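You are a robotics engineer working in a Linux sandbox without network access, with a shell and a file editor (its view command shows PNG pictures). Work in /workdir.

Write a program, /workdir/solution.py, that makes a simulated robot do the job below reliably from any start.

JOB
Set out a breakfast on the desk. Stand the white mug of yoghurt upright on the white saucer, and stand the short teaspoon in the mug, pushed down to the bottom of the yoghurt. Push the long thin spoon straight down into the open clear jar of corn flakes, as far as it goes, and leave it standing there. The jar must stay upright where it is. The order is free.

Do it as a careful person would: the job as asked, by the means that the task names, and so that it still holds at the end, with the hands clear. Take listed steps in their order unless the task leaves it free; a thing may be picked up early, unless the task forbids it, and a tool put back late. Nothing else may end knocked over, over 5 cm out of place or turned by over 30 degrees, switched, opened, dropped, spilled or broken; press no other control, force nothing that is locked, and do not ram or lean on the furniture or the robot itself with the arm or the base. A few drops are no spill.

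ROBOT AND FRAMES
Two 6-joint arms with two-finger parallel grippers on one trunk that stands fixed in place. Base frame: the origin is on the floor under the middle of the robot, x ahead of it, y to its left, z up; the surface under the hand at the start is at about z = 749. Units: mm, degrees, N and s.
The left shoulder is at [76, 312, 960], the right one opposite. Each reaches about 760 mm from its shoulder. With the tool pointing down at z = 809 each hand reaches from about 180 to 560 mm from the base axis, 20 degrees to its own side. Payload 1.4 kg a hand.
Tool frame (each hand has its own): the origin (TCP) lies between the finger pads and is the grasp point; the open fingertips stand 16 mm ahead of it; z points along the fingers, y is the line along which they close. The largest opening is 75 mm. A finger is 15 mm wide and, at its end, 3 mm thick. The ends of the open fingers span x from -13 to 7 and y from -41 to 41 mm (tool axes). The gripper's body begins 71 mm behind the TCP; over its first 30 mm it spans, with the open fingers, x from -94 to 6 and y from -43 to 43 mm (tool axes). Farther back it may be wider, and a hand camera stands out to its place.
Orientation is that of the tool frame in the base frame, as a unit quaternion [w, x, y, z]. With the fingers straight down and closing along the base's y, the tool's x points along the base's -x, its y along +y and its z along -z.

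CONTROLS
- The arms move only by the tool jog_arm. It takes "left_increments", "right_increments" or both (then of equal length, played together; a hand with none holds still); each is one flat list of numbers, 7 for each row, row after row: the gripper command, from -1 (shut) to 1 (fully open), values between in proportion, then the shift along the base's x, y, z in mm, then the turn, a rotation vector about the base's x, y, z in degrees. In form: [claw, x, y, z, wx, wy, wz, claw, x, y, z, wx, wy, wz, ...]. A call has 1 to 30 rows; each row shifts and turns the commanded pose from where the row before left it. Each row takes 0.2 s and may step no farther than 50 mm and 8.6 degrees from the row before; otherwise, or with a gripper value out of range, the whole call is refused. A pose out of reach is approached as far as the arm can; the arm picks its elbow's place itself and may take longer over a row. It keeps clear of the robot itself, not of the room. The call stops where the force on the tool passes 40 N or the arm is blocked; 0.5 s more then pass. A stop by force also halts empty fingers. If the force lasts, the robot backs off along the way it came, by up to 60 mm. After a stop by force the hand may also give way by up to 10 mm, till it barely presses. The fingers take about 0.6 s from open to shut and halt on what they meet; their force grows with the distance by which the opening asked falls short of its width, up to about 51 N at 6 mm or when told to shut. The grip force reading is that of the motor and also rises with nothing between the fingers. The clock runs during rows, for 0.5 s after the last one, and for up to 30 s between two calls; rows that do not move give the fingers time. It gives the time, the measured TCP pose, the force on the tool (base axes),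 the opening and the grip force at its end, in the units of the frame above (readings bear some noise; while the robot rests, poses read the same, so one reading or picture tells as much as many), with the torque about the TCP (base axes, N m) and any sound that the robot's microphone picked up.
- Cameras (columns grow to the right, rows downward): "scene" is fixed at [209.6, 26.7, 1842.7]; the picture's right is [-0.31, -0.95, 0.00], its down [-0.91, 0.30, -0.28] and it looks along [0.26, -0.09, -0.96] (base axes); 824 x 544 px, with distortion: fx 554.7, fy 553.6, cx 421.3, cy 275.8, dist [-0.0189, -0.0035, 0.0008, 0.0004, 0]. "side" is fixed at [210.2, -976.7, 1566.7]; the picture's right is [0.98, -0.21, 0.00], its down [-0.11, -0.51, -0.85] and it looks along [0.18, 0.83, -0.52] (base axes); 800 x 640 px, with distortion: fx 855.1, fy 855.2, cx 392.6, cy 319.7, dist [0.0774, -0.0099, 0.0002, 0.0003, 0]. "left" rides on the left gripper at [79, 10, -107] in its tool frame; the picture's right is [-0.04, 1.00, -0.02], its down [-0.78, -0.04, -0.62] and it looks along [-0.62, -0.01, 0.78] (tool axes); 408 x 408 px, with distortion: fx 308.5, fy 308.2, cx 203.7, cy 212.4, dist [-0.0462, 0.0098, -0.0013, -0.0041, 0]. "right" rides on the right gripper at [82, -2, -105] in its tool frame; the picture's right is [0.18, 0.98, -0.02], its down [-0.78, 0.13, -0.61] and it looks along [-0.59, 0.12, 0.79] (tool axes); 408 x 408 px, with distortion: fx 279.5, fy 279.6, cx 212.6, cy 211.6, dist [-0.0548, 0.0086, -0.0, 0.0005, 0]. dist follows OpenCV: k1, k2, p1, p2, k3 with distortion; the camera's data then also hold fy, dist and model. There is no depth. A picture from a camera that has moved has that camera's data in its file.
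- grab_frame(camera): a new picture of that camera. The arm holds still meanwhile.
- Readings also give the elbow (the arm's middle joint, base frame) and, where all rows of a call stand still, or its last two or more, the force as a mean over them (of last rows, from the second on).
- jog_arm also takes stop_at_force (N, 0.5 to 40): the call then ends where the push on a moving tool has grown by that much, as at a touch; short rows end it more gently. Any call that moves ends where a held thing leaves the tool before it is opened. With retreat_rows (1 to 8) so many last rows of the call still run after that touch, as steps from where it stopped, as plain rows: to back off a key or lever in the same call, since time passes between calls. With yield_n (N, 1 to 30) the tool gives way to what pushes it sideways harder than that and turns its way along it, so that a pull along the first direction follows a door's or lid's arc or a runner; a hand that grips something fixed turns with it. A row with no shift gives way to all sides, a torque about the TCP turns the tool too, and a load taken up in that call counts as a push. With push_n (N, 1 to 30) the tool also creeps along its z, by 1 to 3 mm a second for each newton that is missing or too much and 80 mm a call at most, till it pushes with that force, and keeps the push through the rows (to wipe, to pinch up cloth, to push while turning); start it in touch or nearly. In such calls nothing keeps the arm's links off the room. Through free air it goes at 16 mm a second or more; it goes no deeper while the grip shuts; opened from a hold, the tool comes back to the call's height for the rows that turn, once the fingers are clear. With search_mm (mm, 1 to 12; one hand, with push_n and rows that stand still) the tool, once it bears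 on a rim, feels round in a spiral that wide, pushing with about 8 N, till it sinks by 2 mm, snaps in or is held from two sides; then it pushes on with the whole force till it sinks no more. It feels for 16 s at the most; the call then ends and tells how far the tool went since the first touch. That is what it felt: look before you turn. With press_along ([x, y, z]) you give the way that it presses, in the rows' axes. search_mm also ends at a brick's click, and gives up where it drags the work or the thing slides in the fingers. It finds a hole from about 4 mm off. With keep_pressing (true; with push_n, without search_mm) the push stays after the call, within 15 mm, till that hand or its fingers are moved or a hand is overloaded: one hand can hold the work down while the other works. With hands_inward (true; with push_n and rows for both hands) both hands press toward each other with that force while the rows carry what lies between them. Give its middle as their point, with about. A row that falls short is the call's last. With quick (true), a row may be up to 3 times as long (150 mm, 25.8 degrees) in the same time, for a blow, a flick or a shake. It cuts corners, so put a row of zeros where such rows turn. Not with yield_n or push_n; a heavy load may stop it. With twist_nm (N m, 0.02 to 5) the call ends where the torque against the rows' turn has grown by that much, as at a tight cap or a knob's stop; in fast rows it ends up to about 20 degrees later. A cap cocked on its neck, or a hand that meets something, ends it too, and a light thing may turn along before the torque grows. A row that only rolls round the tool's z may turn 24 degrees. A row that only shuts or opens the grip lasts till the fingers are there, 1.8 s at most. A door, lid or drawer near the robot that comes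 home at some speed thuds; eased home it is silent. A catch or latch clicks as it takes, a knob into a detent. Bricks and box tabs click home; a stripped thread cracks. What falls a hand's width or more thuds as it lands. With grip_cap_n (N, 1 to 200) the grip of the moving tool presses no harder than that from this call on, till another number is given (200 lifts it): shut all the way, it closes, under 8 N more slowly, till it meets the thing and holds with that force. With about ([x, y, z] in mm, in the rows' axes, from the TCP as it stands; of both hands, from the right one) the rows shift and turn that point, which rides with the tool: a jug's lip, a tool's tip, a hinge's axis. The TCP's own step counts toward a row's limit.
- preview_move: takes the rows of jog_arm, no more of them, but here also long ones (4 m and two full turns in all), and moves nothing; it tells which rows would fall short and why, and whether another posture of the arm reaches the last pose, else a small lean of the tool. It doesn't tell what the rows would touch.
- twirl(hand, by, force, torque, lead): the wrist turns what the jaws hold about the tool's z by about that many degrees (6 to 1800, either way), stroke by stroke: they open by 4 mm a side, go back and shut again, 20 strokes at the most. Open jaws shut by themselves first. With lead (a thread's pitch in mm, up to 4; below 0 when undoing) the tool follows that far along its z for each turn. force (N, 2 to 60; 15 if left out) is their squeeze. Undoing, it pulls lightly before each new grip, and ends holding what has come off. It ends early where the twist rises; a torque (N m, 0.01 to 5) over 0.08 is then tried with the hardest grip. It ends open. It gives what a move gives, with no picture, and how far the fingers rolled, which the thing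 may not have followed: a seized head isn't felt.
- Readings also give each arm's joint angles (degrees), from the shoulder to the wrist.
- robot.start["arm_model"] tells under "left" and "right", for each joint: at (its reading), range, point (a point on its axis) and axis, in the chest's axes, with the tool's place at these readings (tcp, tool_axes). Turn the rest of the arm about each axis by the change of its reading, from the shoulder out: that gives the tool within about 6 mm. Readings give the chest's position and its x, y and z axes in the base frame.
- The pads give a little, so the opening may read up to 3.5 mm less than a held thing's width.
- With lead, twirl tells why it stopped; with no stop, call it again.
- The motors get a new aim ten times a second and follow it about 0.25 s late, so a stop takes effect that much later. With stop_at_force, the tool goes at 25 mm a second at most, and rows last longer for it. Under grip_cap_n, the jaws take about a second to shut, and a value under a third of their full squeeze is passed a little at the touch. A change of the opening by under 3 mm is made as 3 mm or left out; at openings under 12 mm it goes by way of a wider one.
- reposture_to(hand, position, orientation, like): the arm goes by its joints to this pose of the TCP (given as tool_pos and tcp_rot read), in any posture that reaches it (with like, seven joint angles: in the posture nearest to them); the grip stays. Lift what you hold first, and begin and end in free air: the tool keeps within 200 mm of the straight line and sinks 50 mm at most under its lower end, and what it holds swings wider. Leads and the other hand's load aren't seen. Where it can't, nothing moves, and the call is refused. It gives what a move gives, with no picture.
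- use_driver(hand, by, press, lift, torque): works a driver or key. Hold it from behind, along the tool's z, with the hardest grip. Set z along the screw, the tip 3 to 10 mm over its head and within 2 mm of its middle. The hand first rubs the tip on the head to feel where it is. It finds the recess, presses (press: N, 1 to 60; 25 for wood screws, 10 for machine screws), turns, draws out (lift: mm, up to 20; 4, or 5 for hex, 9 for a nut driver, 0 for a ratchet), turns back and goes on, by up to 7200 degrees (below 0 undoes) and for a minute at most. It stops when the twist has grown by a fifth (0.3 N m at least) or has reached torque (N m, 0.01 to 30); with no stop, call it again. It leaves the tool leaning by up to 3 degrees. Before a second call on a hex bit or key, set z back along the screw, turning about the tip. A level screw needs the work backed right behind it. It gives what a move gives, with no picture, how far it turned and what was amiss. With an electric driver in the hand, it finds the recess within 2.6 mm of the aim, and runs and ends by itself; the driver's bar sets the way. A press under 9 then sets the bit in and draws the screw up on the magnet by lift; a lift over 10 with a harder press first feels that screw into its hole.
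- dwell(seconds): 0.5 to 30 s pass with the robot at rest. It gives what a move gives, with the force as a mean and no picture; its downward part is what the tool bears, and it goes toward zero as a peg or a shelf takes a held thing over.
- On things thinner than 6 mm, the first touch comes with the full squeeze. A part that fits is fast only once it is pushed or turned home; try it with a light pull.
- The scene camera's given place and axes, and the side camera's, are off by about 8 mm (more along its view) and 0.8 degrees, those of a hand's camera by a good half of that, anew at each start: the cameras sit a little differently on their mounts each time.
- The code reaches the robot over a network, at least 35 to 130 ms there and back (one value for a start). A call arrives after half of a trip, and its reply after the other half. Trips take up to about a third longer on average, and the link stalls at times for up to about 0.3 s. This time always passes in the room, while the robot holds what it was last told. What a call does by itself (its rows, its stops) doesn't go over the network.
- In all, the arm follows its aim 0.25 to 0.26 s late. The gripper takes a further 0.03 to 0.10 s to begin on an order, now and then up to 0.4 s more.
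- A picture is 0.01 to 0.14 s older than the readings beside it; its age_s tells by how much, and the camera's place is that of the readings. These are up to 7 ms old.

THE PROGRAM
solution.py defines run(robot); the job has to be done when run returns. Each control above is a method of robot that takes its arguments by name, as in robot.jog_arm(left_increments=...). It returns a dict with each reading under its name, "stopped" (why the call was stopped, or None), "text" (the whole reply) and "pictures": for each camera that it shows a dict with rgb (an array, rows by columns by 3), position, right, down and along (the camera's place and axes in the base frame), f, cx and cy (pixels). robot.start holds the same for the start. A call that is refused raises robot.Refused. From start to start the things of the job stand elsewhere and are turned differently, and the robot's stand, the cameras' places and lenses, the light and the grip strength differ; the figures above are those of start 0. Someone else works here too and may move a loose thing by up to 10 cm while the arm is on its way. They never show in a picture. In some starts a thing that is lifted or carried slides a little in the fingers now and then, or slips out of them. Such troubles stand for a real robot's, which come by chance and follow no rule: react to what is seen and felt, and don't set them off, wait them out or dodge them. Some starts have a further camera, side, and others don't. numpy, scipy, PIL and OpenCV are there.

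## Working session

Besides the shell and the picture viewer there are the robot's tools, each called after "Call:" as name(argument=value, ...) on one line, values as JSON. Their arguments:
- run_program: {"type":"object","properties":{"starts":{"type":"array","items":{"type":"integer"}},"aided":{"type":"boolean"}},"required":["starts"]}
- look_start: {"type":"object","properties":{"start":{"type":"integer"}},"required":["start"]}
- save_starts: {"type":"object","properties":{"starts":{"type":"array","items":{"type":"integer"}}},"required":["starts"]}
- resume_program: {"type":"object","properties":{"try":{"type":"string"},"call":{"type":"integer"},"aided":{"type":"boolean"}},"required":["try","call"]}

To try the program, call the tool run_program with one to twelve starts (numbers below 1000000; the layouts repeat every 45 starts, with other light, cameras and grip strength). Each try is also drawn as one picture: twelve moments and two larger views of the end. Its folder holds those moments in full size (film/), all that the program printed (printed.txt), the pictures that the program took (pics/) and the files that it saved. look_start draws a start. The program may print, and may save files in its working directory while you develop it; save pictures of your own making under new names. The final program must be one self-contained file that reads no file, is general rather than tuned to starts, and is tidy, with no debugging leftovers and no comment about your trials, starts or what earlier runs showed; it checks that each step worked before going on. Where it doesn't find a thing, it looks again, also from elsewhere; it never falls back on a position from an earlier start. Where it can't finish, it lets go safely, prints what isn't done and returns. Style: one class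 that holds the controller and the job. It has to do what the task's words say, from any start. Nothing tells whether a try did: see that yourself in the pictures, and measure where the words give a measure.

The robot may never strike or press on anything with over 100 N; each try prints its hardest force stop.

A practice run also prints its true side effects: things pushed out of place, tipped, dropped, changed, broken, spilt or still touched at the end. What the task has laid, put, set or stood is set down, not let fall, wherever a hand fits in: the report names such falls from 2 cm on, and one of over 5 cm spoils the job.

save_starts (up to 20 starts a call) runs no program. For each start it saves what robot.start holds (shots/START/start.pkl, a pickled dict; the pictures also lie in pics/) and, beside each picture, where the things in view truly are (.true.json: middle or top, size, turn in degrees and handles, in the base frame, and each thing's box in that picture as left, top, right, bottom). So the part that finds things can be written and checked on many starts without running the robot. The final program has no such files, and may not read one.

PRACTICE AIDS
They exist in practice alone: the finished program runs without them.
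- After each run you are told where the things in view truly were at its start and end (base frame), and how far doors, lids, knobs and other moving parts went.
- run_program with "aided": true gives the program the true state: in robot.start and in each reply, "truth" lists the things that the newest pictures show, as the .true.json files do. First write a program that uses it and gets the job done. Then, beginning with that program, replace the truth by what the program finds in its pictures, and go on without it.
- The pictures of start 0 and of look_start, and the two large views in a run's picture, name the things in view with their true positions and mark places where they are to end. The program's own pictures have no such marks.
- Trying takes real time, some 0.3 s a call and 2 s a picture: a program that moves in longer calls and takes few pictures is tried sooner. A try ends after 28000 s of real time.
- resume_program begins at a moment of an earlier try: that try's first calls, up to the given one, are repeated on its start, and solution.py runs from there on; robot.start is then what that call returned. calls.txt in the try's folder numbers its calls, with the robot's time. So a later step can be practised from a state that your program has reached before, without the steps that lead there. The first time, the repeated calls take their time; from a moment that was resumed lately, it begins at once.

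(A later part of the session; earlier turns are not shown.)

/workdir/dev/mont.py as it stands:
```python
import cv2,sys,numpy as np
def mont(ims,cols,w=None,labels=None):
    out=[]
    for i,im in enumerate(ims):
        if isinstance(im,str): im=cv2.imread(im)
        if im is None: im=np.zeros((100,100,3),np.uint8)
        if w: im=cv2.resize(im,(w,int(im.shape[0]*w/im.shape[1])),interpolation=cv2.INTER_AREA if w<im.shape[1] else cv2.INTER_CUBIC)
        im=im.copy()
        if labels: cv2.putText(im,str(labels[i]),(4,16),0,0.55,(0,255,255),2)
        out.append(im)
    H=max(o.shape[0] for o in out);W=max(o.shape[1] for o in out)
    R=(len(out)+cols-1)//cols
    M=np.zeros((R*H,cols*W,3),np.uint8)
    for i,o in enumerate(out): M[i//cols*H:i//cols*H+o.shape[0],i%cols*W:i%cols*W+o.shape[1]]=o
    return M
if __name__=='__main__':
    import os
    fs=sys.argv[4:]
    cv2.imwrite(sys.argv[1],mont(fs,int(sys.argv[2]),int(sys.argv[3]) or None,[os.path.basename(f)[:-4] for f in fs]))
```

```bash
cd /workdir; python3 -c "
import sys;sys.path.insert(0,'dev')
from mont import *
L=[20,38,23,25,40,41,42,43,44,68,70,65]
cv2.imwrite('dev/m1.png',mont([f'shots/{i}/pics/000_scene.png' for i in L],3,600,L))
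L=[1,2,5,20,38,23,25,7,22]
cv2.imwrite('dev/m2.png',mont([f'shots/{i}/pics/000_side.png' for i in L],3,600,L))
import json,glob,pickle
for i in [40,41,42,43,44,45,65,83]:
    s=pickle.load(open(f'shots/{i}/start.pkl','rb'))
    t=json.load(open(f'shots/{i}/pics/000_scene.true.json'))['things']
    d={x['name']:x for x in t}
    print(i,s['left_tool_pos'],s['right_tool_pos'],[(n[:6],d[n]['centre'],d[n]['yaw']) for n in ['diner mug','saucer','teaspoon','soda spoon','corn flakes jar','desk fan','corn flakes jar cap'] if n in d])
print(d)
"
```

```text
40 [396.7, 301.5, 885.6] [397.2, -299.7, 884.0] [('diner ', [727.0, -204.0, 800.0], 22.0), ('saucer', [579.0, -180.0, 764.0], 14.0), ('teaspo', [403.0, -61.0, 755.0], 108.0), ('soda s', [389.0, 191.0, 755.0], -72.0), ('corn f', [630.0, 33.0, 828.0], 43.0), ('desk f', [712.0, 247.0, 952.0], -124.0)]
41 [378.5, 408.5, 885.4] [397.3, -297.2, 884.2] [('diner ', [683.0, -105.0, 788.0], 84.0), ('saucer', [490.0, -123.0, 752.0], -160.0), ('teaspo', [349.0, -52.0, 744.0], -86.0), ('soda s', [360.0, 209.0, 744.0], -80.0), ('corn f', [502.0, 39.0, 816.0], -172.0), ('desk f', [574.0, 287.0, 941.0], -134.0), ('corn f', [659.0, 89.0, 749.0], 168.0)]
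42 [305.3, 300.1, 884.7] [396.9, -300.6, 884.5] [('diner ', [734.0, -195.0, 796.0], -46.0), ('saucer', [526.0, -208.0, 760.0], -146.0), ('teaspo', [356.0, -180.0, 751.0], -40.0), ('soda s', [386.0, -20.0, 751.0], -11.0), ('corn f', [587.0, 16.0, 824.0], -12.0), ('desk f', [667.0, 252.0, 948.0], -38.0)]
43 [292.5, 377.6, 885.1] [397.6, -301.1, 884.1] [('diner ', [697.0, -72.0, 802.0], -88.0), ('saucer', [479.0, -183.0, 766.0], -49.0), ('teaspo', [350.0, -46.0, 758.0], -19.0), ('soda s', [346.0, 210.0, 758.0], -102.0), ('corn f', [459.0, 126.0, 830.0], -9.0), ('desk f', [565.0, 315.0, 955.0], -118.0), ('corn f', [621.0, 113.0, 763.0], 159.0)]
44 [305.1, 300.4, 885.0] [397.4, -303.1, 884.3] [('diner ', [661.0, -294.0, 798.0], -121.0), ('saucer', [482.0, -161.0, 761.0], -175.0), ('teaspo', [344.0, -149.0, 753.0], 80.0), ('soda s', [445.0, 63.0, 753.0], -77.0), ('corn f', [547.0, 16.0, 826.0], 79.0), ('desk f', [614.0, 260.0, 950.0], -118.0), ('corn f', [669.0, 4.0, 759.0], -162.0)]
45 [234.0, 460.1, 1035.1] [397.1, -300.4, 884.3] [('diner ', [690.0, -197.0, 796.0], 32.0), ('saucer', [471.0, -99.0, 760.0], -3.0), ('teaspo', [321.0, -119.0, 752.0], -75.0), ('soda s', [362.0, 147.0, 752.0], -74.0), ('corn f', [506.0, 97.0, 824.0], -148.0), ('desk f', [498.0, 300.0, 949.0], -115.0)]
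65 [159.0, 539.4, 884.7] [396.0, -301.1, 884.3] [('diner ', [626.0, 438.0, 807.0], -166.0), ('saucer', [483.0, 291.0, 770.0], -33.0), ('teaspo', [368.0, 217.0, 762.0], 154.0), ('soda s', [415.0, 414.0, 762.0], -111.0), ('corn f', [363.0, 519.0, 835.0], 140.0), ('desk f', [175.0, 720.0, 959.0], -94.0), ('corn f', [448.0, 612.0, 768.0], -156.0)]
83 [397.2, 299.8, 885.6] [189.9, -628.7, 891.0] [('diner ', [457.0, -663.0, 800.0], 40.0), ('saucer', [290.0, -428.0, 764.0], -44.0), ('teaspo', [298.0, -259.0, 756.0], 178.0), ('soda s', [454.0, -157.0, 756.0], -120.0), ('corn f', [468.0, -388.0, 828.0], -44.0), ('corn f', [584.0, -445.0, 761.0], -170.0)]
{'diner mug': {'name': 'diner mug', 'centre': [457.0, -663.0, 800.0], 'size': [111.0, 78.0, 94.0], 'yaw': 40.0, 'tilt': 0, 'foot_top_z': [753.0, 847.0], 'handles': [[494.0, -632.0, 802.0]], 'box': [361, 134, 393, 170]}, 'saucer': {'name': 'saucer', 'centre': [290.0, -428.0, 764.0], 'size': [144.0, 144.0, 21.0], 'yaw': -44.0, 'tilt': 0, 'foot_top_z': [753.0, 775.0], 'box': [406, 207, 452, 251]}, 'teaspoon': {'name': 'teaspoon', 'centre': [298.0, -259.0, 756.0], 'size': [151.0, 23.0, 5.0], 'yaw': 178.0, 'tilt': 0, 'foot_top_z': [753.0, 758.0], 'box': [402, 279, 451, 287]}, 'soda spoon': {'name': 'soda spoon', 'centre': [454.0, -157.0, 756.0], 'size': [216.0, 23.0, 5.0], 'yaw': -120.0, 'tilt': 0, 'foot_top_z': [753.0, 758.0], 'box': [356, 285, 395, 348]}, 'corn flakes jar': {'name': 'corn flakes jar', 'centre': [468.0, -388.0, 828.0], 'size': [100.0, 100.0, 150.0], 'yaw': -44.0, 'tilt': 0, 'foot_top_z': [753.0, 903.0], 'box': [350, 215, 389, 258]}, 'dial': {'name': 'dial', 'centre': [84.0, -590.0, 801.0], 'moves': 'turns', 'axis': [0.0, 0.0, -1.0], 'pivot': [84.0, -590.0, 793.0], 'now': 0.0, 'shut_open': [0.0, 355.0], 'box': [483, 169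, 493, 187]}, 'kitchen timer': {'name': 'kitchen timer', 'centre': [84.0, -590.0, 771.0], 'size': [62.0, 62.0, 34.0], 'yaw': -105.0, 'tilt': 0, 'foot_top_z': [753.0, 788.0], 'box': [482, 178, 497, 191]}, 'permit file drawer': {'name': 'permit file drawer', 'centre': [-100.0, -873.0, 795.0], 'handles': [[-257.0, -750.0, 818.0]], 'moves': 'slides', 'axis': [-0.78, 0.62, 0.0], 'now': 0.0, 'shut_open': [0.0, 360.0], 'box': [542, 36, 655, 184]}, 'desk drawer': {'name': 'desk drawer', 'centre': [350.0, -337.0, 645.0], 'handles': [[210.0, -226.0, 661.0]], 'moves': 'slides', 'axis': [-0.78, 0.62, 0.0], 'now': 0.0, 'shut_open': [0.0, 300.0], 'box': [366, 258, 472, 394]}, 'sales ledger': {'name': 'sales ledger', 'centre': [38.0, -990.0, 1006.0], 'size': [230.0, 300.0, 25.0], 'yaw': 143.0, 'tilt': 0, 'foot_top_z': [993.0, 1018.0], 'box': [453, -2, 579, 72]}, 'corn flakes jar cap': {'name': 'corn flakes jar cap', 'centre': [584.0, -445.0, 761.0], 'size': [88.0, 88.0, 16.0], 'yaw': -170.0, 'tilt': 0, 'foot_top_z': [753.0, 769.0], 'box': [322, 211, 351, 240]}}
```

View /workdir/dev/m1.png

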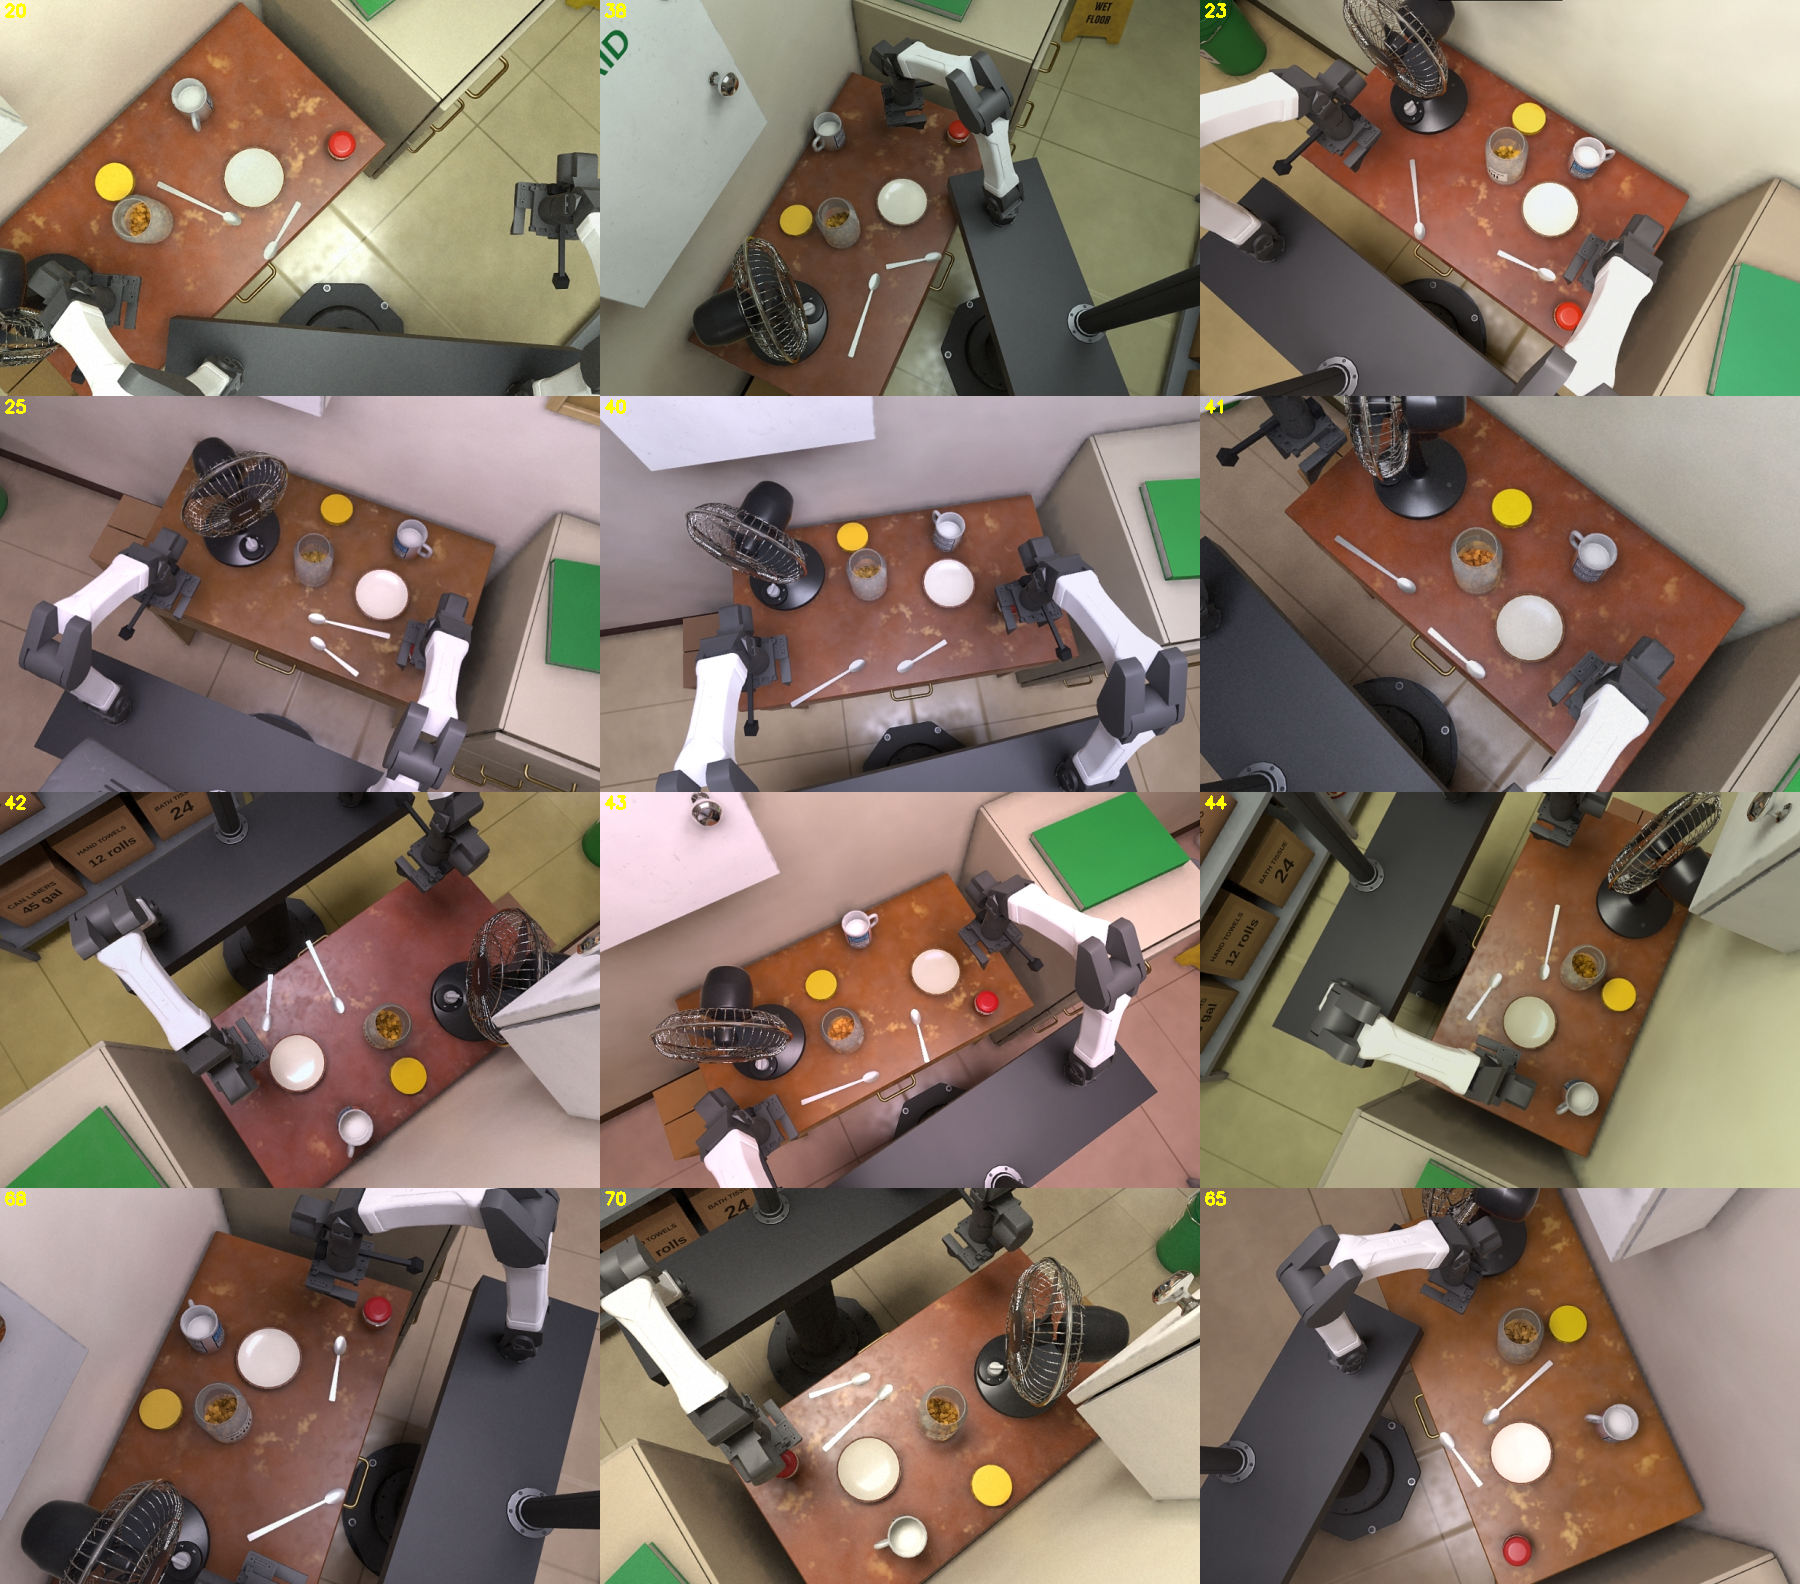

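View /workdir/dev/m2.png

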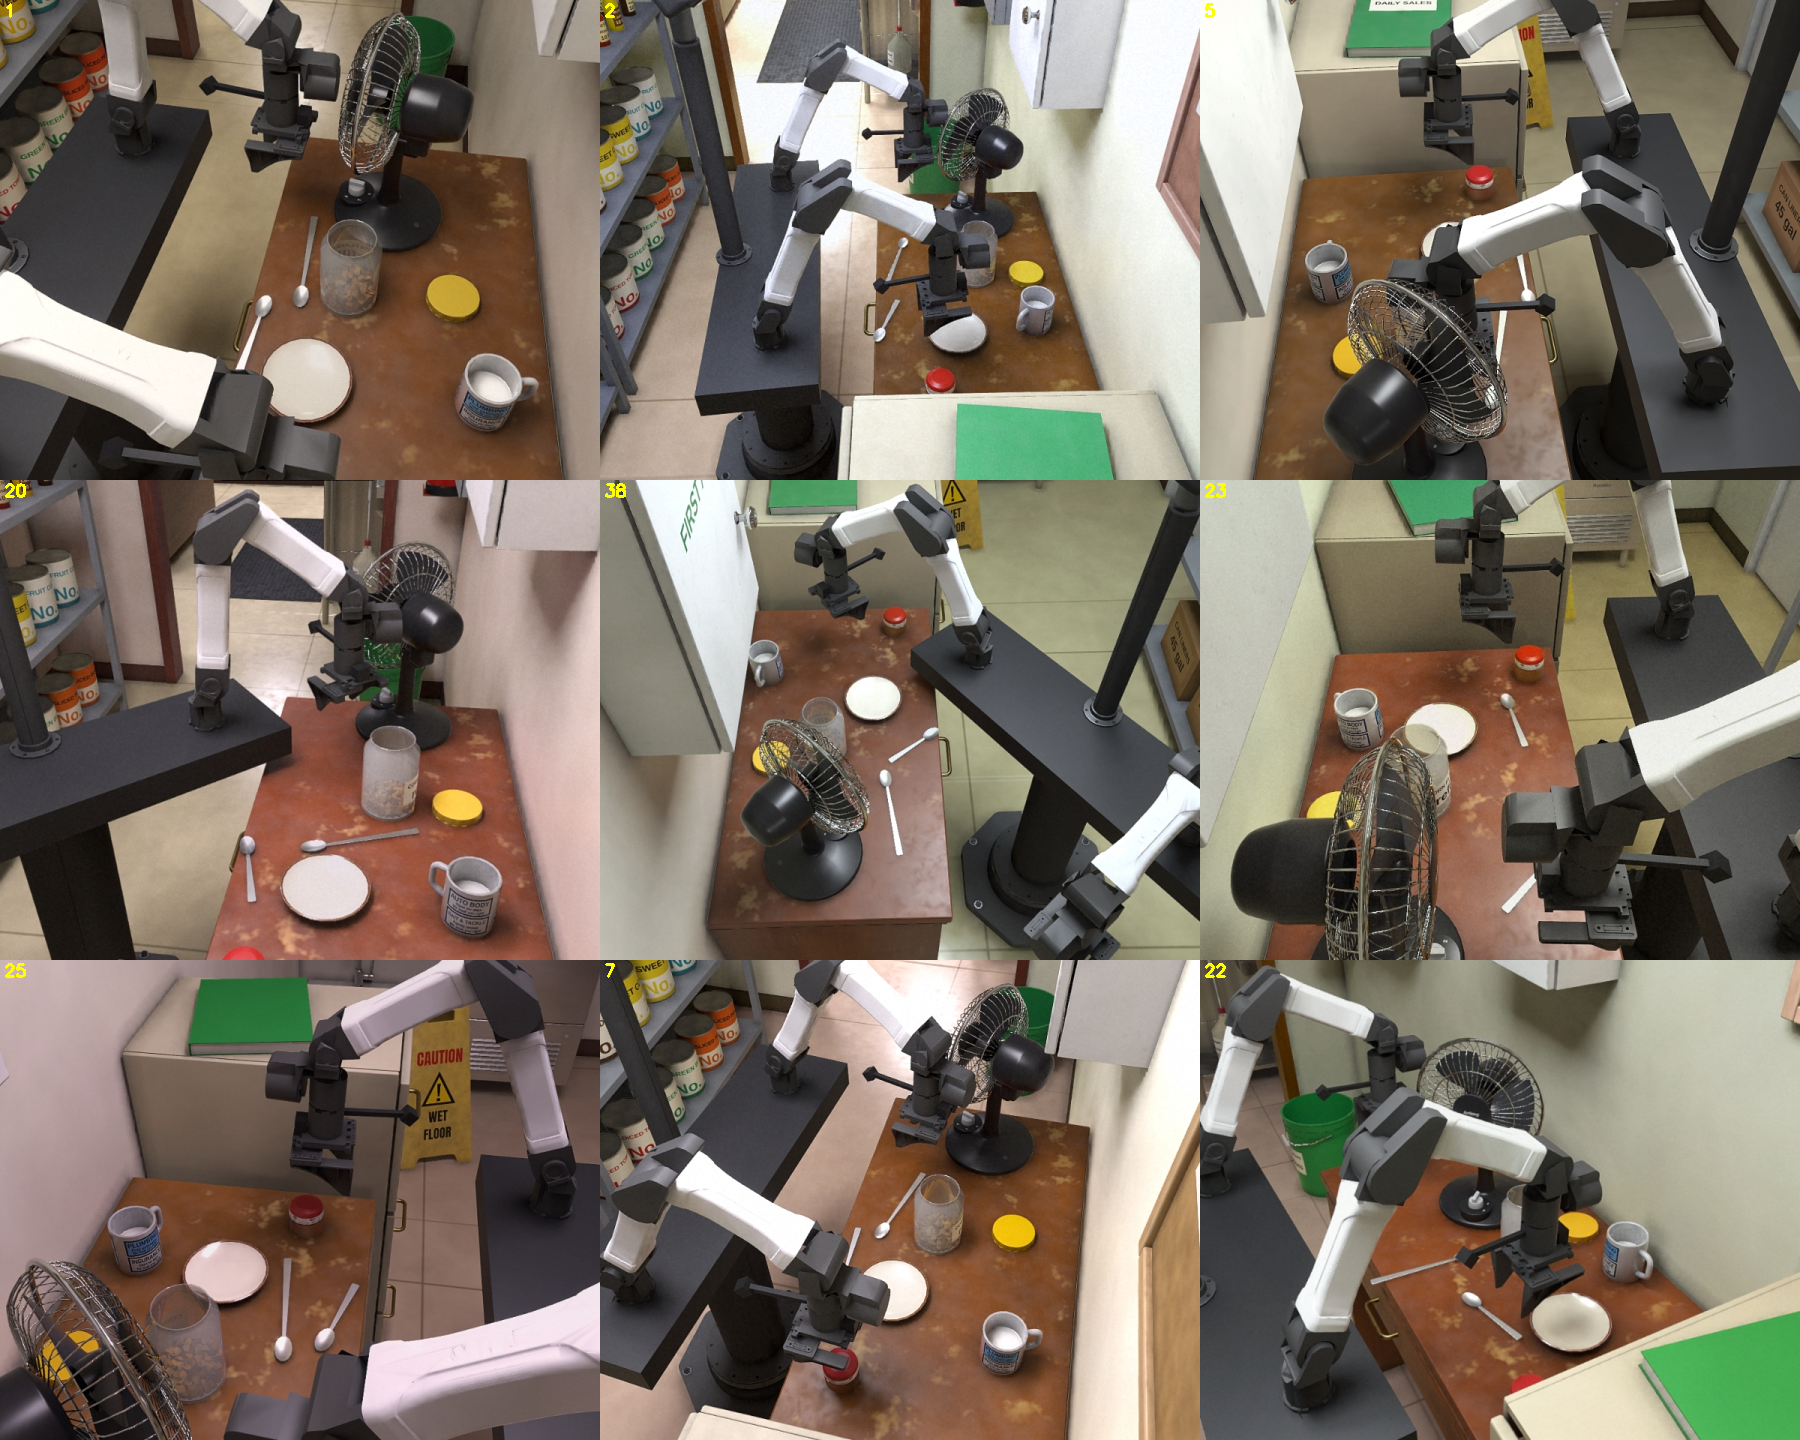

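```bash
cd /workdir; cat > dev/kin.py <<'E'
import numpy as np, cv2, pickle
from scipy.spatial.transform import Rotation as Rot
SIDE={'left':1,'right':-1}
def rv(v): return Rot.from_rotvec(np.radians(v)).as_matrix()
def pose(R,p):
    T=np.eye(4);T[:3,:3]=R;T[:3,3]=p;return T
def read_pose(r,h):
    w,x,y,z=r[h+'_tcp_rot'];return pose(Rot.from_quat([x,y,z,w]).as_matrix(),r[h+'_tool_pos'])
def read_q(r,h):
    q=np.delete(np.array(r[h+'_joint angles'],float),2); q[4]-=90
    if h=='left': q[[0,4,5]]*=-1
    return q
LO=np.array([-148,-88,2,-88,-88,-118.]);HI=np.array([148,118,175,88,88,118.])
def frames(h,q):
    F=[];T=pose(rv([0,0,q[0]]),[60,300*SIDE[h],959.9]);F.append(T)
    T=T@pose(rv([0,q[1],0]),[20,0,0]);F.append(T)
    T=T@pose(rv([0,q[2],0]),[0,0,264]);F.append(T)
    T=T@pose(rv([0,q[3],0]),[-60,0,245]);F.append(T)
    T=T@pose(rv([q[4],0,0]),[0,0,74]);F.append(T)
    T=T@pose(rv([0,0,q[5]]),[0,0,0])@pose(np.eye(3),[44,0,166.3]);F.append(T)
    return F
def fk(h,q): return frames(h,q)[-1]
def ik(h,T):
    R=T[:3,:3];W=T[:3,3]-R@[44,0,166.3]-[60,300*SIDE[h],959.9]
    a=np.degrees(np.arctan2(W[1],W[0]));R1=rv([0,0,-a])@R;z=R1[:,2]
    b=-np.degrees(np.arcsin(np.clip(z[1],-1,1)));s=np.arctan2(z[0],z[2])%(2*np.pi)
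    M=(rv([0,np.degrees(s),0])@rv([b,0,0])).T@R1;c=np.degrees(np.arctan2(M[1,0],M[0,0]))
    r=np.hypot(W[0],W[1])-20-74*np.sin(s);u=W[2]-74*np.cos(s);L=np.hypot(60,245)
    k=(r*r+u*u-264**2-L*L)/(2*264*L)
    if abs(k)>1: return None
    e=np.arccos(k);sh=np.arctan2(r,u)-np.arctan2(L*np.sin(e),264+L*np.cos(e));e+=np.arctan2(60,245)
    return np.array([a,np.degrees(sh),np.degrees(e),np.degrees(s-sh-e),b,c])
def ok(q): return q is not None and (q>LO).all() and (q<HI).all()
DOWN=np.diag([-1.,1,-1])
E
python3 -c "
import sys;sys.path.insert(0,'dev')
from kin import *
np.set_printoptions(precision=2,suppress=True)
for i in [0,5,20,38]:
  s=pickle.load(open(f'shots/{i}/start.pkl','rb'))
  for h in SIDE:
    q=read_q(s,h);T=read_pose(s,h);F=fk(h,q)
    print(i,h,q,ik(h,T),F[:3,3]-T[:3,3],np.degrees(Rot.from_matrix(F[:3,:3]@T[:3,:3].T).as_rotvec()),s['chest position'])
for i in range(20):
  s=pickle.load(open(f'shots/{i}/start.pkl','rb'))
  for h in SIDE:
    T=read_pose(s,h);p=s['pictures'][h];C=np.linalg.inv(T)@pose(np.c_[p['right'],p['down'],p['along']],p['position'])
    print(i,h,C[:3,3],C[:3,2],C[:3,0],p['f'],end=' | ')
  print()
"
cat > dev/exp1.py <<'E'
LOG=[]
def strip(r):
    return r
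def run(robot):
    np.set_printoptions(precision=1,suppress=True)
    h='right';cmd=read_pose(robot.start,h);LOG.append(('start',robot.start,cmd))
    def go(T,g=1):
        nonlocal cmd
        q0=ik(h,cmd);q1=ik(h,T)
        if not ok(q1): print('no ik',q1);return False
        n=int(max(np.abs(q1-q0).max()/4.5,Rot.from_matrix(T[:3,:3]@cmd[:3,:3].T).magnitude()*57.3/6,np.linalg.norm(T[:3,3]-cmd[:3,3])/30))+1
        rows=[]
        for k in range(1,n+1):
            P=fk(h,q0+(q1-q0)*k/n)
            rows.append([g,*(P[:3,3]-cmd[:3,3]),*np.degrees(Rot.from_matrix(P[:3,:3]@cmd[:3,:3].T).as_rotvec())]);cmd=P
        rows+=[[g,0,0,0,0,0,0]]*2
        for k in range(0,len(rows),30):
            r=robot.jog_arm(right_increments=[float(v) for x in rows[k:k+30] for v in x])
        M=read_pose(r,h)
        print('t',r['time'],'cmd',cmd[:3,3],'err',M[:3,3]-cmd[:3,3],'dq',read_q(r,h)-q1,'q',q1,'F',r[h+'_contact_force'],r['stopped'],list(r['pictures']))
        LOG.append(('jog',r,cmd));return True
    def pic(c):
        r=robot.grab_frame(camera=c);LOG.append((c,r,cmd));return r
    def P(x,y,z,yaw=0,pitch=0,roll=0): return pose(rv([0,0,yaw])@rv([0,-pitch,0])@rv([roll,0,0])@DOWN,[x,y,z])
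    go(P(397,-300,960));print(LOG[-1][1]['text']);print(pic(h)['text'])
    for i,a in enumerate([(420,-200,960,20,0),(420,-120,960,30,0),(380,-100,930,30,0),(330,-100,900,30,0),(330,-100,900,80,0),(330,-100,900,130,0),(360,-100,900,-30,0),(360,-100,900,-70,0),
      (330,-50,930,90,-25),(400,-100,950,90,25),(450,-150,950,20,20),(550,-180,950,10,35),(620,-200,920,10,50),(420,-100,980,50,30),(420,-20,1000,45,50),(420,0,1050,45,60),(400,-150,950,30,60),(350,-200,900,30,60),(350,-200,900,30,30),(420,-120,960,30,0)]):
        if go(P(*a)):
            pic(h)
            if i in(4,12,16): pic('scene');pic('side')
    for g in (0,-0.7,-1):
        go(cmd,g);r=pic(h);print(r[h+'_width'],r[h+'_gripper_force'])
    pickle.dump(LOG,open('log.pkl','wb'))
E
cat dev/kin.py dev/exp1.py > solution.py
```

```text
0 left [36.2  1.4 90.9 88.4 -0.3 35.8] [36.23  1.33 90.88 88.32 -0.24 35.89] [-0.25 -0.21 -0.27] [-0.05  0.17  0.05] [-0.0, 0.0, 959.9]
0 right [ 0.1 26.8 93.4 59.8  0.3 -0.5] [ 0.14 26.77 93.39 59.84  0.34 -0.43] [ 0.06 -0.17 -0.24] [0.04 0.   0.03] [-0.0, 0.0, 959.9]
5 left [-12.2  27.5  96.6  54.8   0.7 -11.8] [-12.18  27.46  96.68  54.78   0.71 -11.73] [ 0.25 -0.22  0.04] [ 0.   -0.01  0.05] [-0.1, 0.2, 960.1]
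5 right [ 0.3 26.8 93.3 59.9  0.3 -0.3] [ 0.31 26.78 93.33 59.89  0.34 -0.27] [ 0.09  0.06 -0.01] [0.04 0.   0.03] [-0.1, 0.2, 960.1]
20 left [ 58.9   6.  120.6  53.7   0.2  58.8] [ 58.94   6.01 120.5   53.78   0.18  58.71] [ 0.11 -0.25 -0.36] [-0.02 -0.02 -0.13] [0.2, -0.0, 960.0]
20 right [ 0.  26.7 93.5 60.   0.4 -0.3] [ 0.06 26.78 93.36 60.08  0.46 -0.17] [-0.29 -0.29 -0.07] [ 0.06 -0.03  0.07] [0.2, -0.0, 960.0]
38 left [ 0.3 26.7 93.3 59.9 -0.4  0.3] [ 0.29 26.66 93.26 59.97 -0.34  0.29] [ 0.    0.26 -0.46] [0.06 0.02 0.  ] [-0.1, -0.1, 960.0]
38 right [-62.   23.2  97.1  58.4  -0.2 -62. ] [-62.    23.23  97.04  58.45  -0.22 -62.  ] [-0.09  0.07 -0.1 ] [-0.02  0.02  0.  ] [-0.1, -0.1, 960.0]
0 left [  79.92    8.66 -106.72] [-0.62 -0.01  0.78] [-0.04  1.   -0.02] 308.5 | 0 right [  81.83   -2.51 -105.18] [-0.59  0.12  0.79] [ 0.18  0.98 -0.02] 279.5 | 
1 left [  83.94    6.96 -105.09] [-0.61 -0.07  0.79] [-0.06  1.    0.04] 304.5 | 1 right [  82.48  -10.53 -107.2 ] [-0.65  0.07  0.75] [ 0.03  1.   -0.07] 260.5 | 
2 left [  76.78    5.55 -101.05] [-0.65 -0.04  0.76] [-0.12  0.99 -0.05] 307.9 | 2 right [  83.17  -10.43 -101.9 ] [-0.59  0.05  0.81] [0.15 0.99 0.05] 320.8 | 
3 left [  86.23    6.27 -106.49] [-0.55 -0.06  0.84] [-0.18  0.98 -0.05] 258.3 | 3 right [  83.37  -12.37 -108.04] [-0.58  0.01  0.82] [0.14 0.99 0.08] 311.2 | 
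4 left [  80.3    12.71 -102.43] [-0.55 -0.11  0.83] [-0.1   0.99  0.06] 315.0 | 4 right [  84.07  -13.74 -107.75] [-0.64  0.13  0.76] [ 0.17  0.98 -0.02] 305.2 | 
5 left [  80.76    7.14 -100.94] [-0.58 -0.02  0.82] [-0.15  0.99 -0.08] 241.3 | 5 right [ 72.82 -11.46 -98.33] [-0.59  0.03  0.81] [ 0.02  1.   -0.02] 298.2 | 
6 left [  78.98    9.04 -105.3 ] [-0.63 -0.02  0.78] [-0.05  1.   -0.02] 267.6 | 6 right [  79.88  -12.84 -104.82] [-0.59  0.02  0.8 ] [0.1  0.99 0.04] 310.9 | 
7 left [  87.28    1.26 -102.56] [-0.63 -0.06  0.78] [-0.08  1.    0.  ] 299.9 | 7 right [  86.67  -11.76 -106.69] [-0.61  0.06  0.79] [0.17 0.98 0.06] 331.2 | 
8 left [  85.73    4.05 -106.58] [-0.55 -0.11  0.83] [-0.21  0.98 -0.02] 294.5 | 8 right [  81.13  -12.17 -102.06] [-0.54  0.08  0.84] [0.18 0.98 0.03] 269.8 | 
9 left [  88.83    3.3  -105.3 ] [-0.61 -0.03  0.8 ] [-0.06  1.   -0.  ] 301.4 | 9 right [  79.8   -13.63 -105.56] [-0.64  0.05  0.77] [0.15 0.99 0.07] 288.5 | 
10 left [  85.98   11.26 -106.38] [-0.58 -0.03  0.81] [-0.05  1.   -0.  ] 248.4 | 10 right [  84.49   -9.95 -104.07] [-0.56  0.06  0.83] [0.11 0.99 0.  ] 321.1 | 
11 left [  87.52    3.05 -106.21] [-0.64 -0.07  0.77] [-0.06  1.    0.04] 319.1 | 11 right [  76.43   -1.95 -102.18] [-0.59  0.07  0.8 ] [ 0.11  0.99 -0.  ] 309.6 | 
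12 left [  84.07    6.95 -104.78] [-0.67 -0.08  0.74] [-0.11  0.99  0.02] 290.8 | 12 right [  82.55   -8.43 -108.47] [-0.56  0.08  0.82] [0.18 0.98 0.03] 289.7 | 
13 left [  84.43    2.74 -102.4 ] [-0.56 -0.12  0.82] [-0.07  0.99  0.09] 308.3 | 13 right [  82.39  -14.55 -105.95] [-0.6   0.04  0.8 ] [0.13 0.99 0.05] 282.3 | 
14 left [  84.88   12.18 -101.43] [-0.68 -0.02  0.73] [-0.07  1.   -0.04] 313.8 | 14 right [  83.93   -1.93 -107.19] [-0.66  0.1   0.75] [0.17 0.99 0.02] 259.4 | 
15 left [  83.18   13.37 -107.05] [-0.61 -0.07  0.79] [-0.06  1.    0.04] 299.7 | 15 right [  81.4    -3.81 -101.98] [-0.63  0.02  0.77] [0.15 0.98 0.1 ] 283.0 | 
16 left [  79.78   11.28 -104.25] [-0.59 -0.03  0.81] [0.   1.   0.04] 273.8 | 16 right [  77.52  -13.43 -103.07] [-0.59  0.08  0.8 ] [0.16 0.99 0.02] 310.4 | 
17 left [  80.56    7.21 -103.48] [-0.55 -0.06  0.83] [-0.14  0.99 -0.02] 280.5 | 17 right [  76.59  -13.19 -102.19] [-0.55  0.09  0.83] [ 0.13  0.99 -0.03] 278.6 | 
18 left [  83.8    12.66 -104.83] [-0.65 -0.05  0.76] [-0.12  0.99 -0.04] 285.4 | 18 right [  82.4    -2.23 -105.69] [-0.6   0.09  0.79] [ 0.08  1.   -0.05] 276.3 | 
19 left [  79.71   10.35 -101.76] [-0.53 -0.09  0.84] [-0.09  0.99  0.04] 295.3 | 19 right [  79.64   -7.49 -105.27] [-0.63  0.04  0.77] [0.09 1.   0.03] 260.1 | 
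```

Call:
run_program(starts=[0], aided=true)

```text
start 0: the program crashed; ended at 68 s after 50 calls; force stops 0; side effects: none; picture: runs/004_start0/film.png
truly, at the start (base frame, mm): diner mug middle [690.0, -197.0, 796.0], turned 32.0 degrees; saucer middle [471.0, -99.0, 760.0], turned -3.0 degrees; teaspoon middle [321.0, -119.0, 752.0], turned -75.0 degrees; soda spoon middle [362.0, 147.0, 752.0], turned -74.0 degrees; corn flakes jar middle [506.0, 97.0, 824.0], turned -148.0 degrees; dial middle [380.0, -258.0, 797.0], turned to 0.0 degrees (shut 0.0, open 355.0); kitchen timer middle [380.0, -258.0, 766.0], turned -83.0 degrees; desk fan vanes middle [460.0, 318.0, 1014.0], turned to 0.0 degrees (shut 0.0, open 180.0); desk fan speed dial middle [434.0, 329.0, 796.0], turned to 0.0 degrees (shut 0.0, open 120.0); desk fan middle [498.0, 300.0, 949.0], turned -115.0 degrees; permit file drawer middle [424.0, -670.0, 791.0], slid to 0.0 (shut 0.0, open 360.0); sales ledger middle [519.0, -661.0, 1002.0], turned 175.0 degrees; desk drawer middle [419.0, 31.0, 641.0], slid to 0.0 (shut 0.0, open 300.0)
truly, at the end (base frame, mm): diner mug middle [690.0, -197.0, 796.0], turned 32.0 degrees; saucer middle [471.0, -99.0, 760.0], turned -3.0 degrees; teaspoon middle [321.0, -119.0, 752.0], turned -75.0 degrees; soda spoon middle [362.0, 147.0, 752.0], turned -74.0 degrees; corn flakes jar middle [506.0, 97.0, 824.0], turned -148.0 degrees; dial middle [380.0, -258.0, 797.0], turned to 0.0 degrees (shut 0.0, open 355.0); kitchen timer middle [380.0, -258.0, 766.0], turned -83.0 degrees; desk fan vanes middle [460.0, 318.0, 1014.0], turned to 0.0 degrees (shut 0.0, open 180.0); desk fan speed dial middle [434.0, 329.0, 796.0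], turned to 0.0 degrees (shut 0.0, open 120.0); desk drawer middle [419.0, 31.0, 641.0], slid to 0.0 (shut 0.0, open 300.0); desk fan middle [498.0, 300.0, 949.0], turned -115.0 degrees; corn flakes jar cap middle [643.0, 98.0, 757.0], turned 152.0 degrees
truly, parts that move: dial turns from 0 (shut) to 355 (open) degrees: 0 at the start, 0 to 0 on the way, 0 at the end; desk fan vanes turns from 0 (shut) to 180 (open) degrees: 0 at the start, 0 to 0 on the way, 0 at the end; desk fan speed dial turns from 0 (shut) to 120 (open) degrees: 0 at the start, 0 to 0 on the way, 0 at the end; permit file drawer slides from 0 (shut) to 360 (open) mm: 0 at the start, 0 to 0 on the way, 0 at the end; desk drawer slides from 0 (shut) to 300 (open) mm: 0 at the start, 0 to 0 on the way, 0 at the end
q [27.8 26.1 90.6 63.3 -0.  57.8] F [-2.9, -0.7, -0.5] None []
t 28.2 cmd [ 360. -100.  900.] err [-0.4 -0.3 -3.5] dq [-0.   0.5  0.1 -0.2  0.  -0.6] q [26.7 19.9 99.5 60.6 -0.  96.7] F [3.7, 1.6, 0.3] None []
no ik [ 53.1  50.5  52.4  97.5  14.7 -34.2]
t 37.2 cmd [ 400. -100.  950.] err [-0.2 -0.3  0.1] dq [ 0.1 -0.1  0.1 -0.1  0.4  0.4] q [ 26.5  20.6  86.6  61.  -22.2 -61.2] F [0.1, -0.3, 0.2] None []
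t 41.2 cmd [ 450. -150.  950.] err [-2.9 -0.9  0.8] dq [-0.1 -0.4  0.4  0.3 -0.3 -0.5] q [21.1 23.4 82.9 53.7  0.4  1. ] F [-4.5, -1.6, -1.7] None []
t 43.2 cmd [ 550. -180.  950.] err [-4.9  1.3  0.4] dq [ 0.2 -0.9  1.2 -0.1 -0.2 -0.6] q [14.3 29.8 77.8 37.5  2.4  3.5] F [-4.3, -1.5, -0.6] None []
t 45.7 cmd [ 620. -200.  920.] err [-0.9 -0.8  8.4] dq [-0.1 -0.9 -0.3  0.8 -0.   0. ] q [10.2 34.7 84.9 10.4  0.1  0.1] F [0.6, 0.9, 2.2] None []
t 49.0 cmd [ 420. -100.  980.] err [ 3.3  0.3 -2.5] dq [-0.1  0.4  0.  -0.7  0.5  0.2] q [ 26.6  13.9  91.   47.2 -11.5 -20.6] F [3.0, 0.9, 1.4] None []
t 51.5 cmd [ 420.  -20. 1000.] err [-0.  -2.4 -3.8] dq [-0.5  0.4 -0.1  0.6 -0.7 -0.4] q [ 35.9   6.9 104.5  19.   -7.   -5.9] F [2.9, 0.9, -0.3] None []
t 53.1 cmd [ 420.   -0. 1050.] err [ 2.5 -2.4 -6. ] dq [-0.7  0.6  0.2 -0.1 -0.8 -0.7] q [ 38.    2.5 104.7  13.   -6.1  -3.5] F [3.8, 1.6, 1.3] None []
t 56.0 cmd [ 400. -150.  950.] err [ 1.1  0.2 -1.5] dq [ 0.   0.6 -0.4  0.4  0.1  0.1] q [ 20.8 -13.4 142.5  -8.8  -8.   -4.6] F [2.9, 1.8, 0.4] None []
t 58.4 cmd [ 350. -200.  900.] err [-0.8  0.2 -2.5] dq [ 0.4  0.4  0.3 -0.4  0.6  0.5] q [ 11.9 -22.8 161.2 -17.2 -15.6  -9.3] F [3.1, 1.0, 0.3] None []
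t 61.6 cmd [ 350. -200.  900.] err [-1.7 -0.6 -0.9] dq [-0.2 -0.3  0.6 -0.2 -0.3  0.1] q [ 17.2  -6.2 131.3  25.5  -6.4 -11.2] F [-2.4, -1.6, -0.8] None []
t 66.4 cmd [ 420. -120.  960.] err [ 0.5 -2.4  1.6] dq [-0.4 -0.9  1.1 -0.7 -0.3 -0.6] q [26.9 42.5 50.8 86.7 -0.  -3.1] F [-6.4, -2.9, -2.3] None []
t 67.9 cmd [ 420. -120.  960.] err [ 0.5 -2.3  1.7] dq [-0.4 -0.9  1.1 -0.7 -0.2 -0.6] q [26.9 42.5 50.8 86.7  0.  -3.1] F [-6.0, -4.4, -3.4] None []
Traceback (most recent call last):
  File "solution.py", line 66, in run
    go(cmd,g);r=pic(h);print(r[h+'_width'],r[h+'_gripper_force'])
                             ~^^^^^^^^^^^^
KeyError: 'right_width'
```

```bash
cd /workdir; ls runs/004_start0 runs/004_start0/pics | head -60; head -c 5000 runs/004_start0/printed.txt; head -c 1000 runs/004_start0/calls.txt
```

```text
runs/004_start0:
calls.txt
film
film.png
pics
printed.txt
solution.py

runs/004_start0/pics:
000_left.json
000_left.png
000_right.json
000_right.png
000_scene.json
000_scene.png
000_side.json
000_side.png
002_right.json
002_right.png
004_right.json
004_right.png
007_right.json
007_right.png
009_right.json
009_right.png
011_right.json
011_right.png
014_right.json
014_right.png
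015_scene.json
015_scene.png
016_side.json
016_side.png
018_right.json
018_right.png
022_right.json
022_right.png
024_right.json
024_right.png
028_right.json
028_right.png
031_right.json
031_right.png
033_right.json
033_right.png
035_right.json
035_right.png
036_scene.json
036_scene.png
037_side.json
037_side.png
039_right.json
039_right.png
042_right.json
042_right.png
044_right.json
044_right.png
046_right.json
046_right.png
047_scene.json
t 1.8 cmd [ 397. -300.  960.] err [-0.8  0.1 -3.8] dq [ 0.2  0.6  0.2 -0.1  0.2 -0.1] q [ 0.  24.3 79.5 76.2 -0.   0. ] F [-0.9, 0.2, -2.6] None []
time: 1.8
left_tool_pos: [234.3, 460.4, 1034.5]
left_tcp_rot: [-0.005, -0.003, 1.0, -0.001]
left_contact_force: [0.8, -0.8, 0.5]
left_mean force: [0.03, -0.15, 0.12]
left_torque: [0.0, 0.01, -0.01]
left_width: 75.1
left_gripper_force: 0.1
left_joint angles: [-36.1, 1.4, 0.0, 90.9, 88.4, 90.3, -35.8]
left_elbow: [81.2, 314.9, 1223.8]
right_tool_pos: [396.2, -299.9, 956.2]
right_tcp_rot: [-0.006, -0.003, 1.0, -0.002]
right_contact_force: [-0.9, 0.2, -2.6]
right_mean force: [-1.96, -0.02, -2.56]
right_torque: [-0.04, -0.06, 0.0]
right_width: 75.1
right_gripper_force: 0.0
right_joint angles: [0.2, 24.9, 0.0, 79.7, 76.1, 90.2, -0.1]
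right_elbow: [191.1, -300.1, 1199.9]
right joints allow a turn about the tool's z of: [120.0, -120.0]
chest position: [-0.0, 0.0, 959.9]
chest axes: [[1.0, 0.0, 0.0], [0.0, 1.0, 0.0], [0.0, 0.0, 1.0]]
taken
t 3.8 cmd [ 420. -200.  960.] err [0.  0.9 3.5] dq [ 0.  -0.3 -0.3  0.2 -0.2  0.3] q [16.  33.6 65.5 80.9 -0.  -4. ] F [-5.9, -0.9, -2.2] None []
t 5.8 cmd [ 420. -120.  960.] err [-0.1 -0.1  3.8] dq [-0.  -0.4 -0.1  0.1 -0.1 -0.3] q [26.9 42.5 50.8 86.7 -0.  -3.1] F [-5.8, -3.0, -2.4] None []
t 7.9 cmd [ 380. -100.  930.] err [ 0.5  0.3 -3.5] dq [-0.1  1.1 -0.7  0.5 -0.2 -0.3] q [31.8 34.4 71.  74.6 -0.   1.8] F [5.5, 2.6, 1.2] None []
t 10.2 cmd [ 330. -100.  900.] err [ 1.2 -1.  -2.1] dq [-0.4  1.  -0.6  0.6 -0.3 -0.6] q [35.8 25.6 91.3 63.  -0.   5.8] F [3.7, 2.4, 1.3] None []
t 13.3 cmd [ 330. -100.  900.] err [ 0.7 -0.8 -2.5] dq [-0.3  0.5 -0.1 -0.  -0.2  0.3] q [ 41.2  23.4  94.6  62.   -0.  -38.8] F [4.0, 2.9, 0.3] None []
t 17.0 cmd [ 330. -100.  900.] err [ 0.3 -1.2 -0.7] dq [-0.2  0.6 -0.5  0.5 -0.1  0.1] q [ 44.   16.4 104.1  59.5  -0.  -86. ] F [2.2, 3.3, 0.7] None []
t 25.3 cmd [ 360. -100.  900.] err [-3.2  0.5  1.2] dq [ 0.3 -0.7  0.8 -0.3  0.  -0.2] q [27.8 26.1 90.6 63.3 -0.  57.8] F [-2.9, -0.7, -0.5] None []
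t 28.2 cmd [ 360. -100.  900.] err [-0.4 -0.3 -3.5] dq [-0.   0.5  0.1 -0.2  0.  -0.6] q [26.7 19.9 99.5 60.6 -0.  96.7] F [3.7, 1.6, 0.3] None []
no ik [ 53.1  50.5  52.4  97.5  14.7 -34.2]
t 37.2 cmd [ 400. -100.  950.] err [-0.2 -0.3  0.1] dq [ 0.1 -0.1  0.1 -0.1  0.4  0.4] q [ 26.5  20.6  86.6  61.  -22.2 -61.2] F [0.1, -0.3, 0.2] None []
t 41.2 cmd [ 450. -150.  950.] err [-2.9 -0.9  0.8] dq [-0.1 -0.4  0.4  0.3 -0.3 -0.5] q [21.1 23.4 82.9 53.7  0.4  1. ] F [-4.5, -1.6, -1.7] None []
t 43.2 cmd [ 550. -180.  950.] err [-4.9  1.3  0.4] dq [ 0.2 -0.9  1.2 -0.1 -0.2 -0.6] q [14.3 29.8 77.8 37.5  2.4  3.5] F [-4.3, -1.5, -0.6] None []
t 45.7 cmd [ 620. -200.  920.] err [-0.9 -0.8  8.4] dq [-0.1 -0.9 -0.3  0.8 -0.   0. ] q [10.2 34.7 84.9 10.4  0.1  0.1] F [0.6, 0.9, 2.2] None []
t 49.0 cmd [ 420. -100.  980.] err [ 3.3  0.3 -2.5] dq [-0.1  0.4  0.  -0.7  0.5  0.2] q [ 26.6  13.9  91.   47.2 -11.5 -20.6] F [3.0, 0.9, 1.4] None []
t 51.5 cmd [ 420.  -20. 1000.] err [-0.  -2.4 -3.8] dq [-0.5  0.4 -0.1  0.6 -0.7 -0.4] q [ 35.9   6.9 104.5  19.   -7.   -5.9] F [2.9, 0.9, -0.3] None []
t 53.1 cmd [ 420.   -0. 1050.] err [ 2.5 -2.4 -6. ] dq [-0.7  0.6  0.2 -0.1 -0.8 -0.7] q [ 38.    2.5 104.7  13.   -6.1  -3.5] F [3.8, 1.6, 1.3] None []
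t 56.0 cmd [ 400. -150.  950.] err [ 1.1  0.2 -1.5] dq [ 0.   0.6 -0.4  0.4  0.1  0.1] q [ 20.8 -13.4 142.5  -8.8  -8.   -4.6] F [2.9, 1.8, 0.4] None []
t 58.4 cmd [ 350. -200.  900.] err [-0.8  0.2 -2.5] dq [ 0.4  0.4  0.3 -0.4  0.6  0.5] q [ 11.9 -22.8 161.2 -17.2 -15.6  -9.3] F [3.1, 1.0, 0.3] None []
t 61.6 cmd [ 350. -200.  900.] err [-1.7 -0.6 -0.9] dq [-0.2 -0.3  0.6 -0.2 -0.3  0.1] q [ 17.2  -6.2 131.3  25.5  -6.4 -11.2] F [-2.4, -1.6, -0.8] None []
t 66.4 cmd [ 420. -120.  960.] err [ 0.5 -2.4  1.6] dq [-0.4 -0.9  1.1 -0.7 -0.3 -0.6] q [26.9 42.5 50.8 86.7 -0.  -3.1] F [-6.4, -2.9, -2.3] None []
t 67.9 cmd [ 420. -120.  960.] err [ 0.5 -2.3  1.7] dq [-0.4 -0.9  1.1 -0.7 -0.2 -0.6] q [26.9 42.5 50.8 86.7  0.  -3.1] F [-6.0, -4.4, -3.4] None []
Traceback (most recent call last):
  File "solution.py", line 66, in run
    go(cmd,g);r=pic(h);print(r[h+'_width'],r[h+'_gripper_force'])
                             ~^^^^^^^^^^^^
KeyError: 'right_width'
1 1.8 s jog_arm
2 1.9 s grab_frame
3 3.8 s jog_arm
4 3.9 s grab_frame
5 5.8 s jog_arm
6 5.9 s grab_frame
7 7.9 s jog_arm
8 8.1 s grab_frame
9 10.2 s jog_arm
10 10.3 s grab_frame
11 13.3 s jog_arm
12 13.5 s grab_frame
13 13.6 s grab_frame
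14 13.7 s grab_frame
15 17.0 s jog_arm
16 17.1 s grab_frame
17 23.8 s jog_arm
18 25.3 s jog_arm
19 25.4 s grab_frame
20 28.2 s jog_arm
21 28.3 s grab_frame
22 35.0 s jog_arm
23 37.2 s jog_arm
24 37.4 s grab_frame
25 41.2 s jog_arm
26 41.3 s grab_frame
27 43.2 s jog_arm
28 43.3 s grab_frame
29 45.7 s jog_arm
30 45.9 s grab_frame
31 46.0 s grab_frame
32 46.1 s grab_frame
33 49.0 s jog_arm
34 49.1 s grab_frame
35 51.5 s jog_arm
36 51.6 s grab_frame
37 53.1 s jog_arm
38 53.2 s grab_frame
39 56.0 s jog_arm
40 56.1 s grab_frame
41 56.2 s grab_frame
42 56.4 s grab_frame
43 58.4 s jog_arm
44 58.6 s grab_frame
45 61.6 s jog_arm
46 61.8 s grab_frame
47 66.4 s jog_arm
48 66.5 s grab_frame
49 67.9 s jog_arm
50 68.0 s grab_frame
```

```bash
cd /workdir; sed -i "s/go(cmd,g);r=pic(h);print(r\[h+'_width'\],r\[h+'_gripper_force'\])/go(cmd,g);r=LOG[-1][1];print(r[h+'_width'],r[h+'_gripper_force']);print(pic(h).keys())/" dev/exp1.py; cat dev/kin.py dev/exp1.py > solution.py; python3 dev/mont.py dev/m1.png 5 0 runs/004_start0/pics/0*_right.png; python3 dev/mont.py dev/m2.png 3 640 runs/004_start0/pics/0[1-9]*_s*.png
```

```text
(no output)
```

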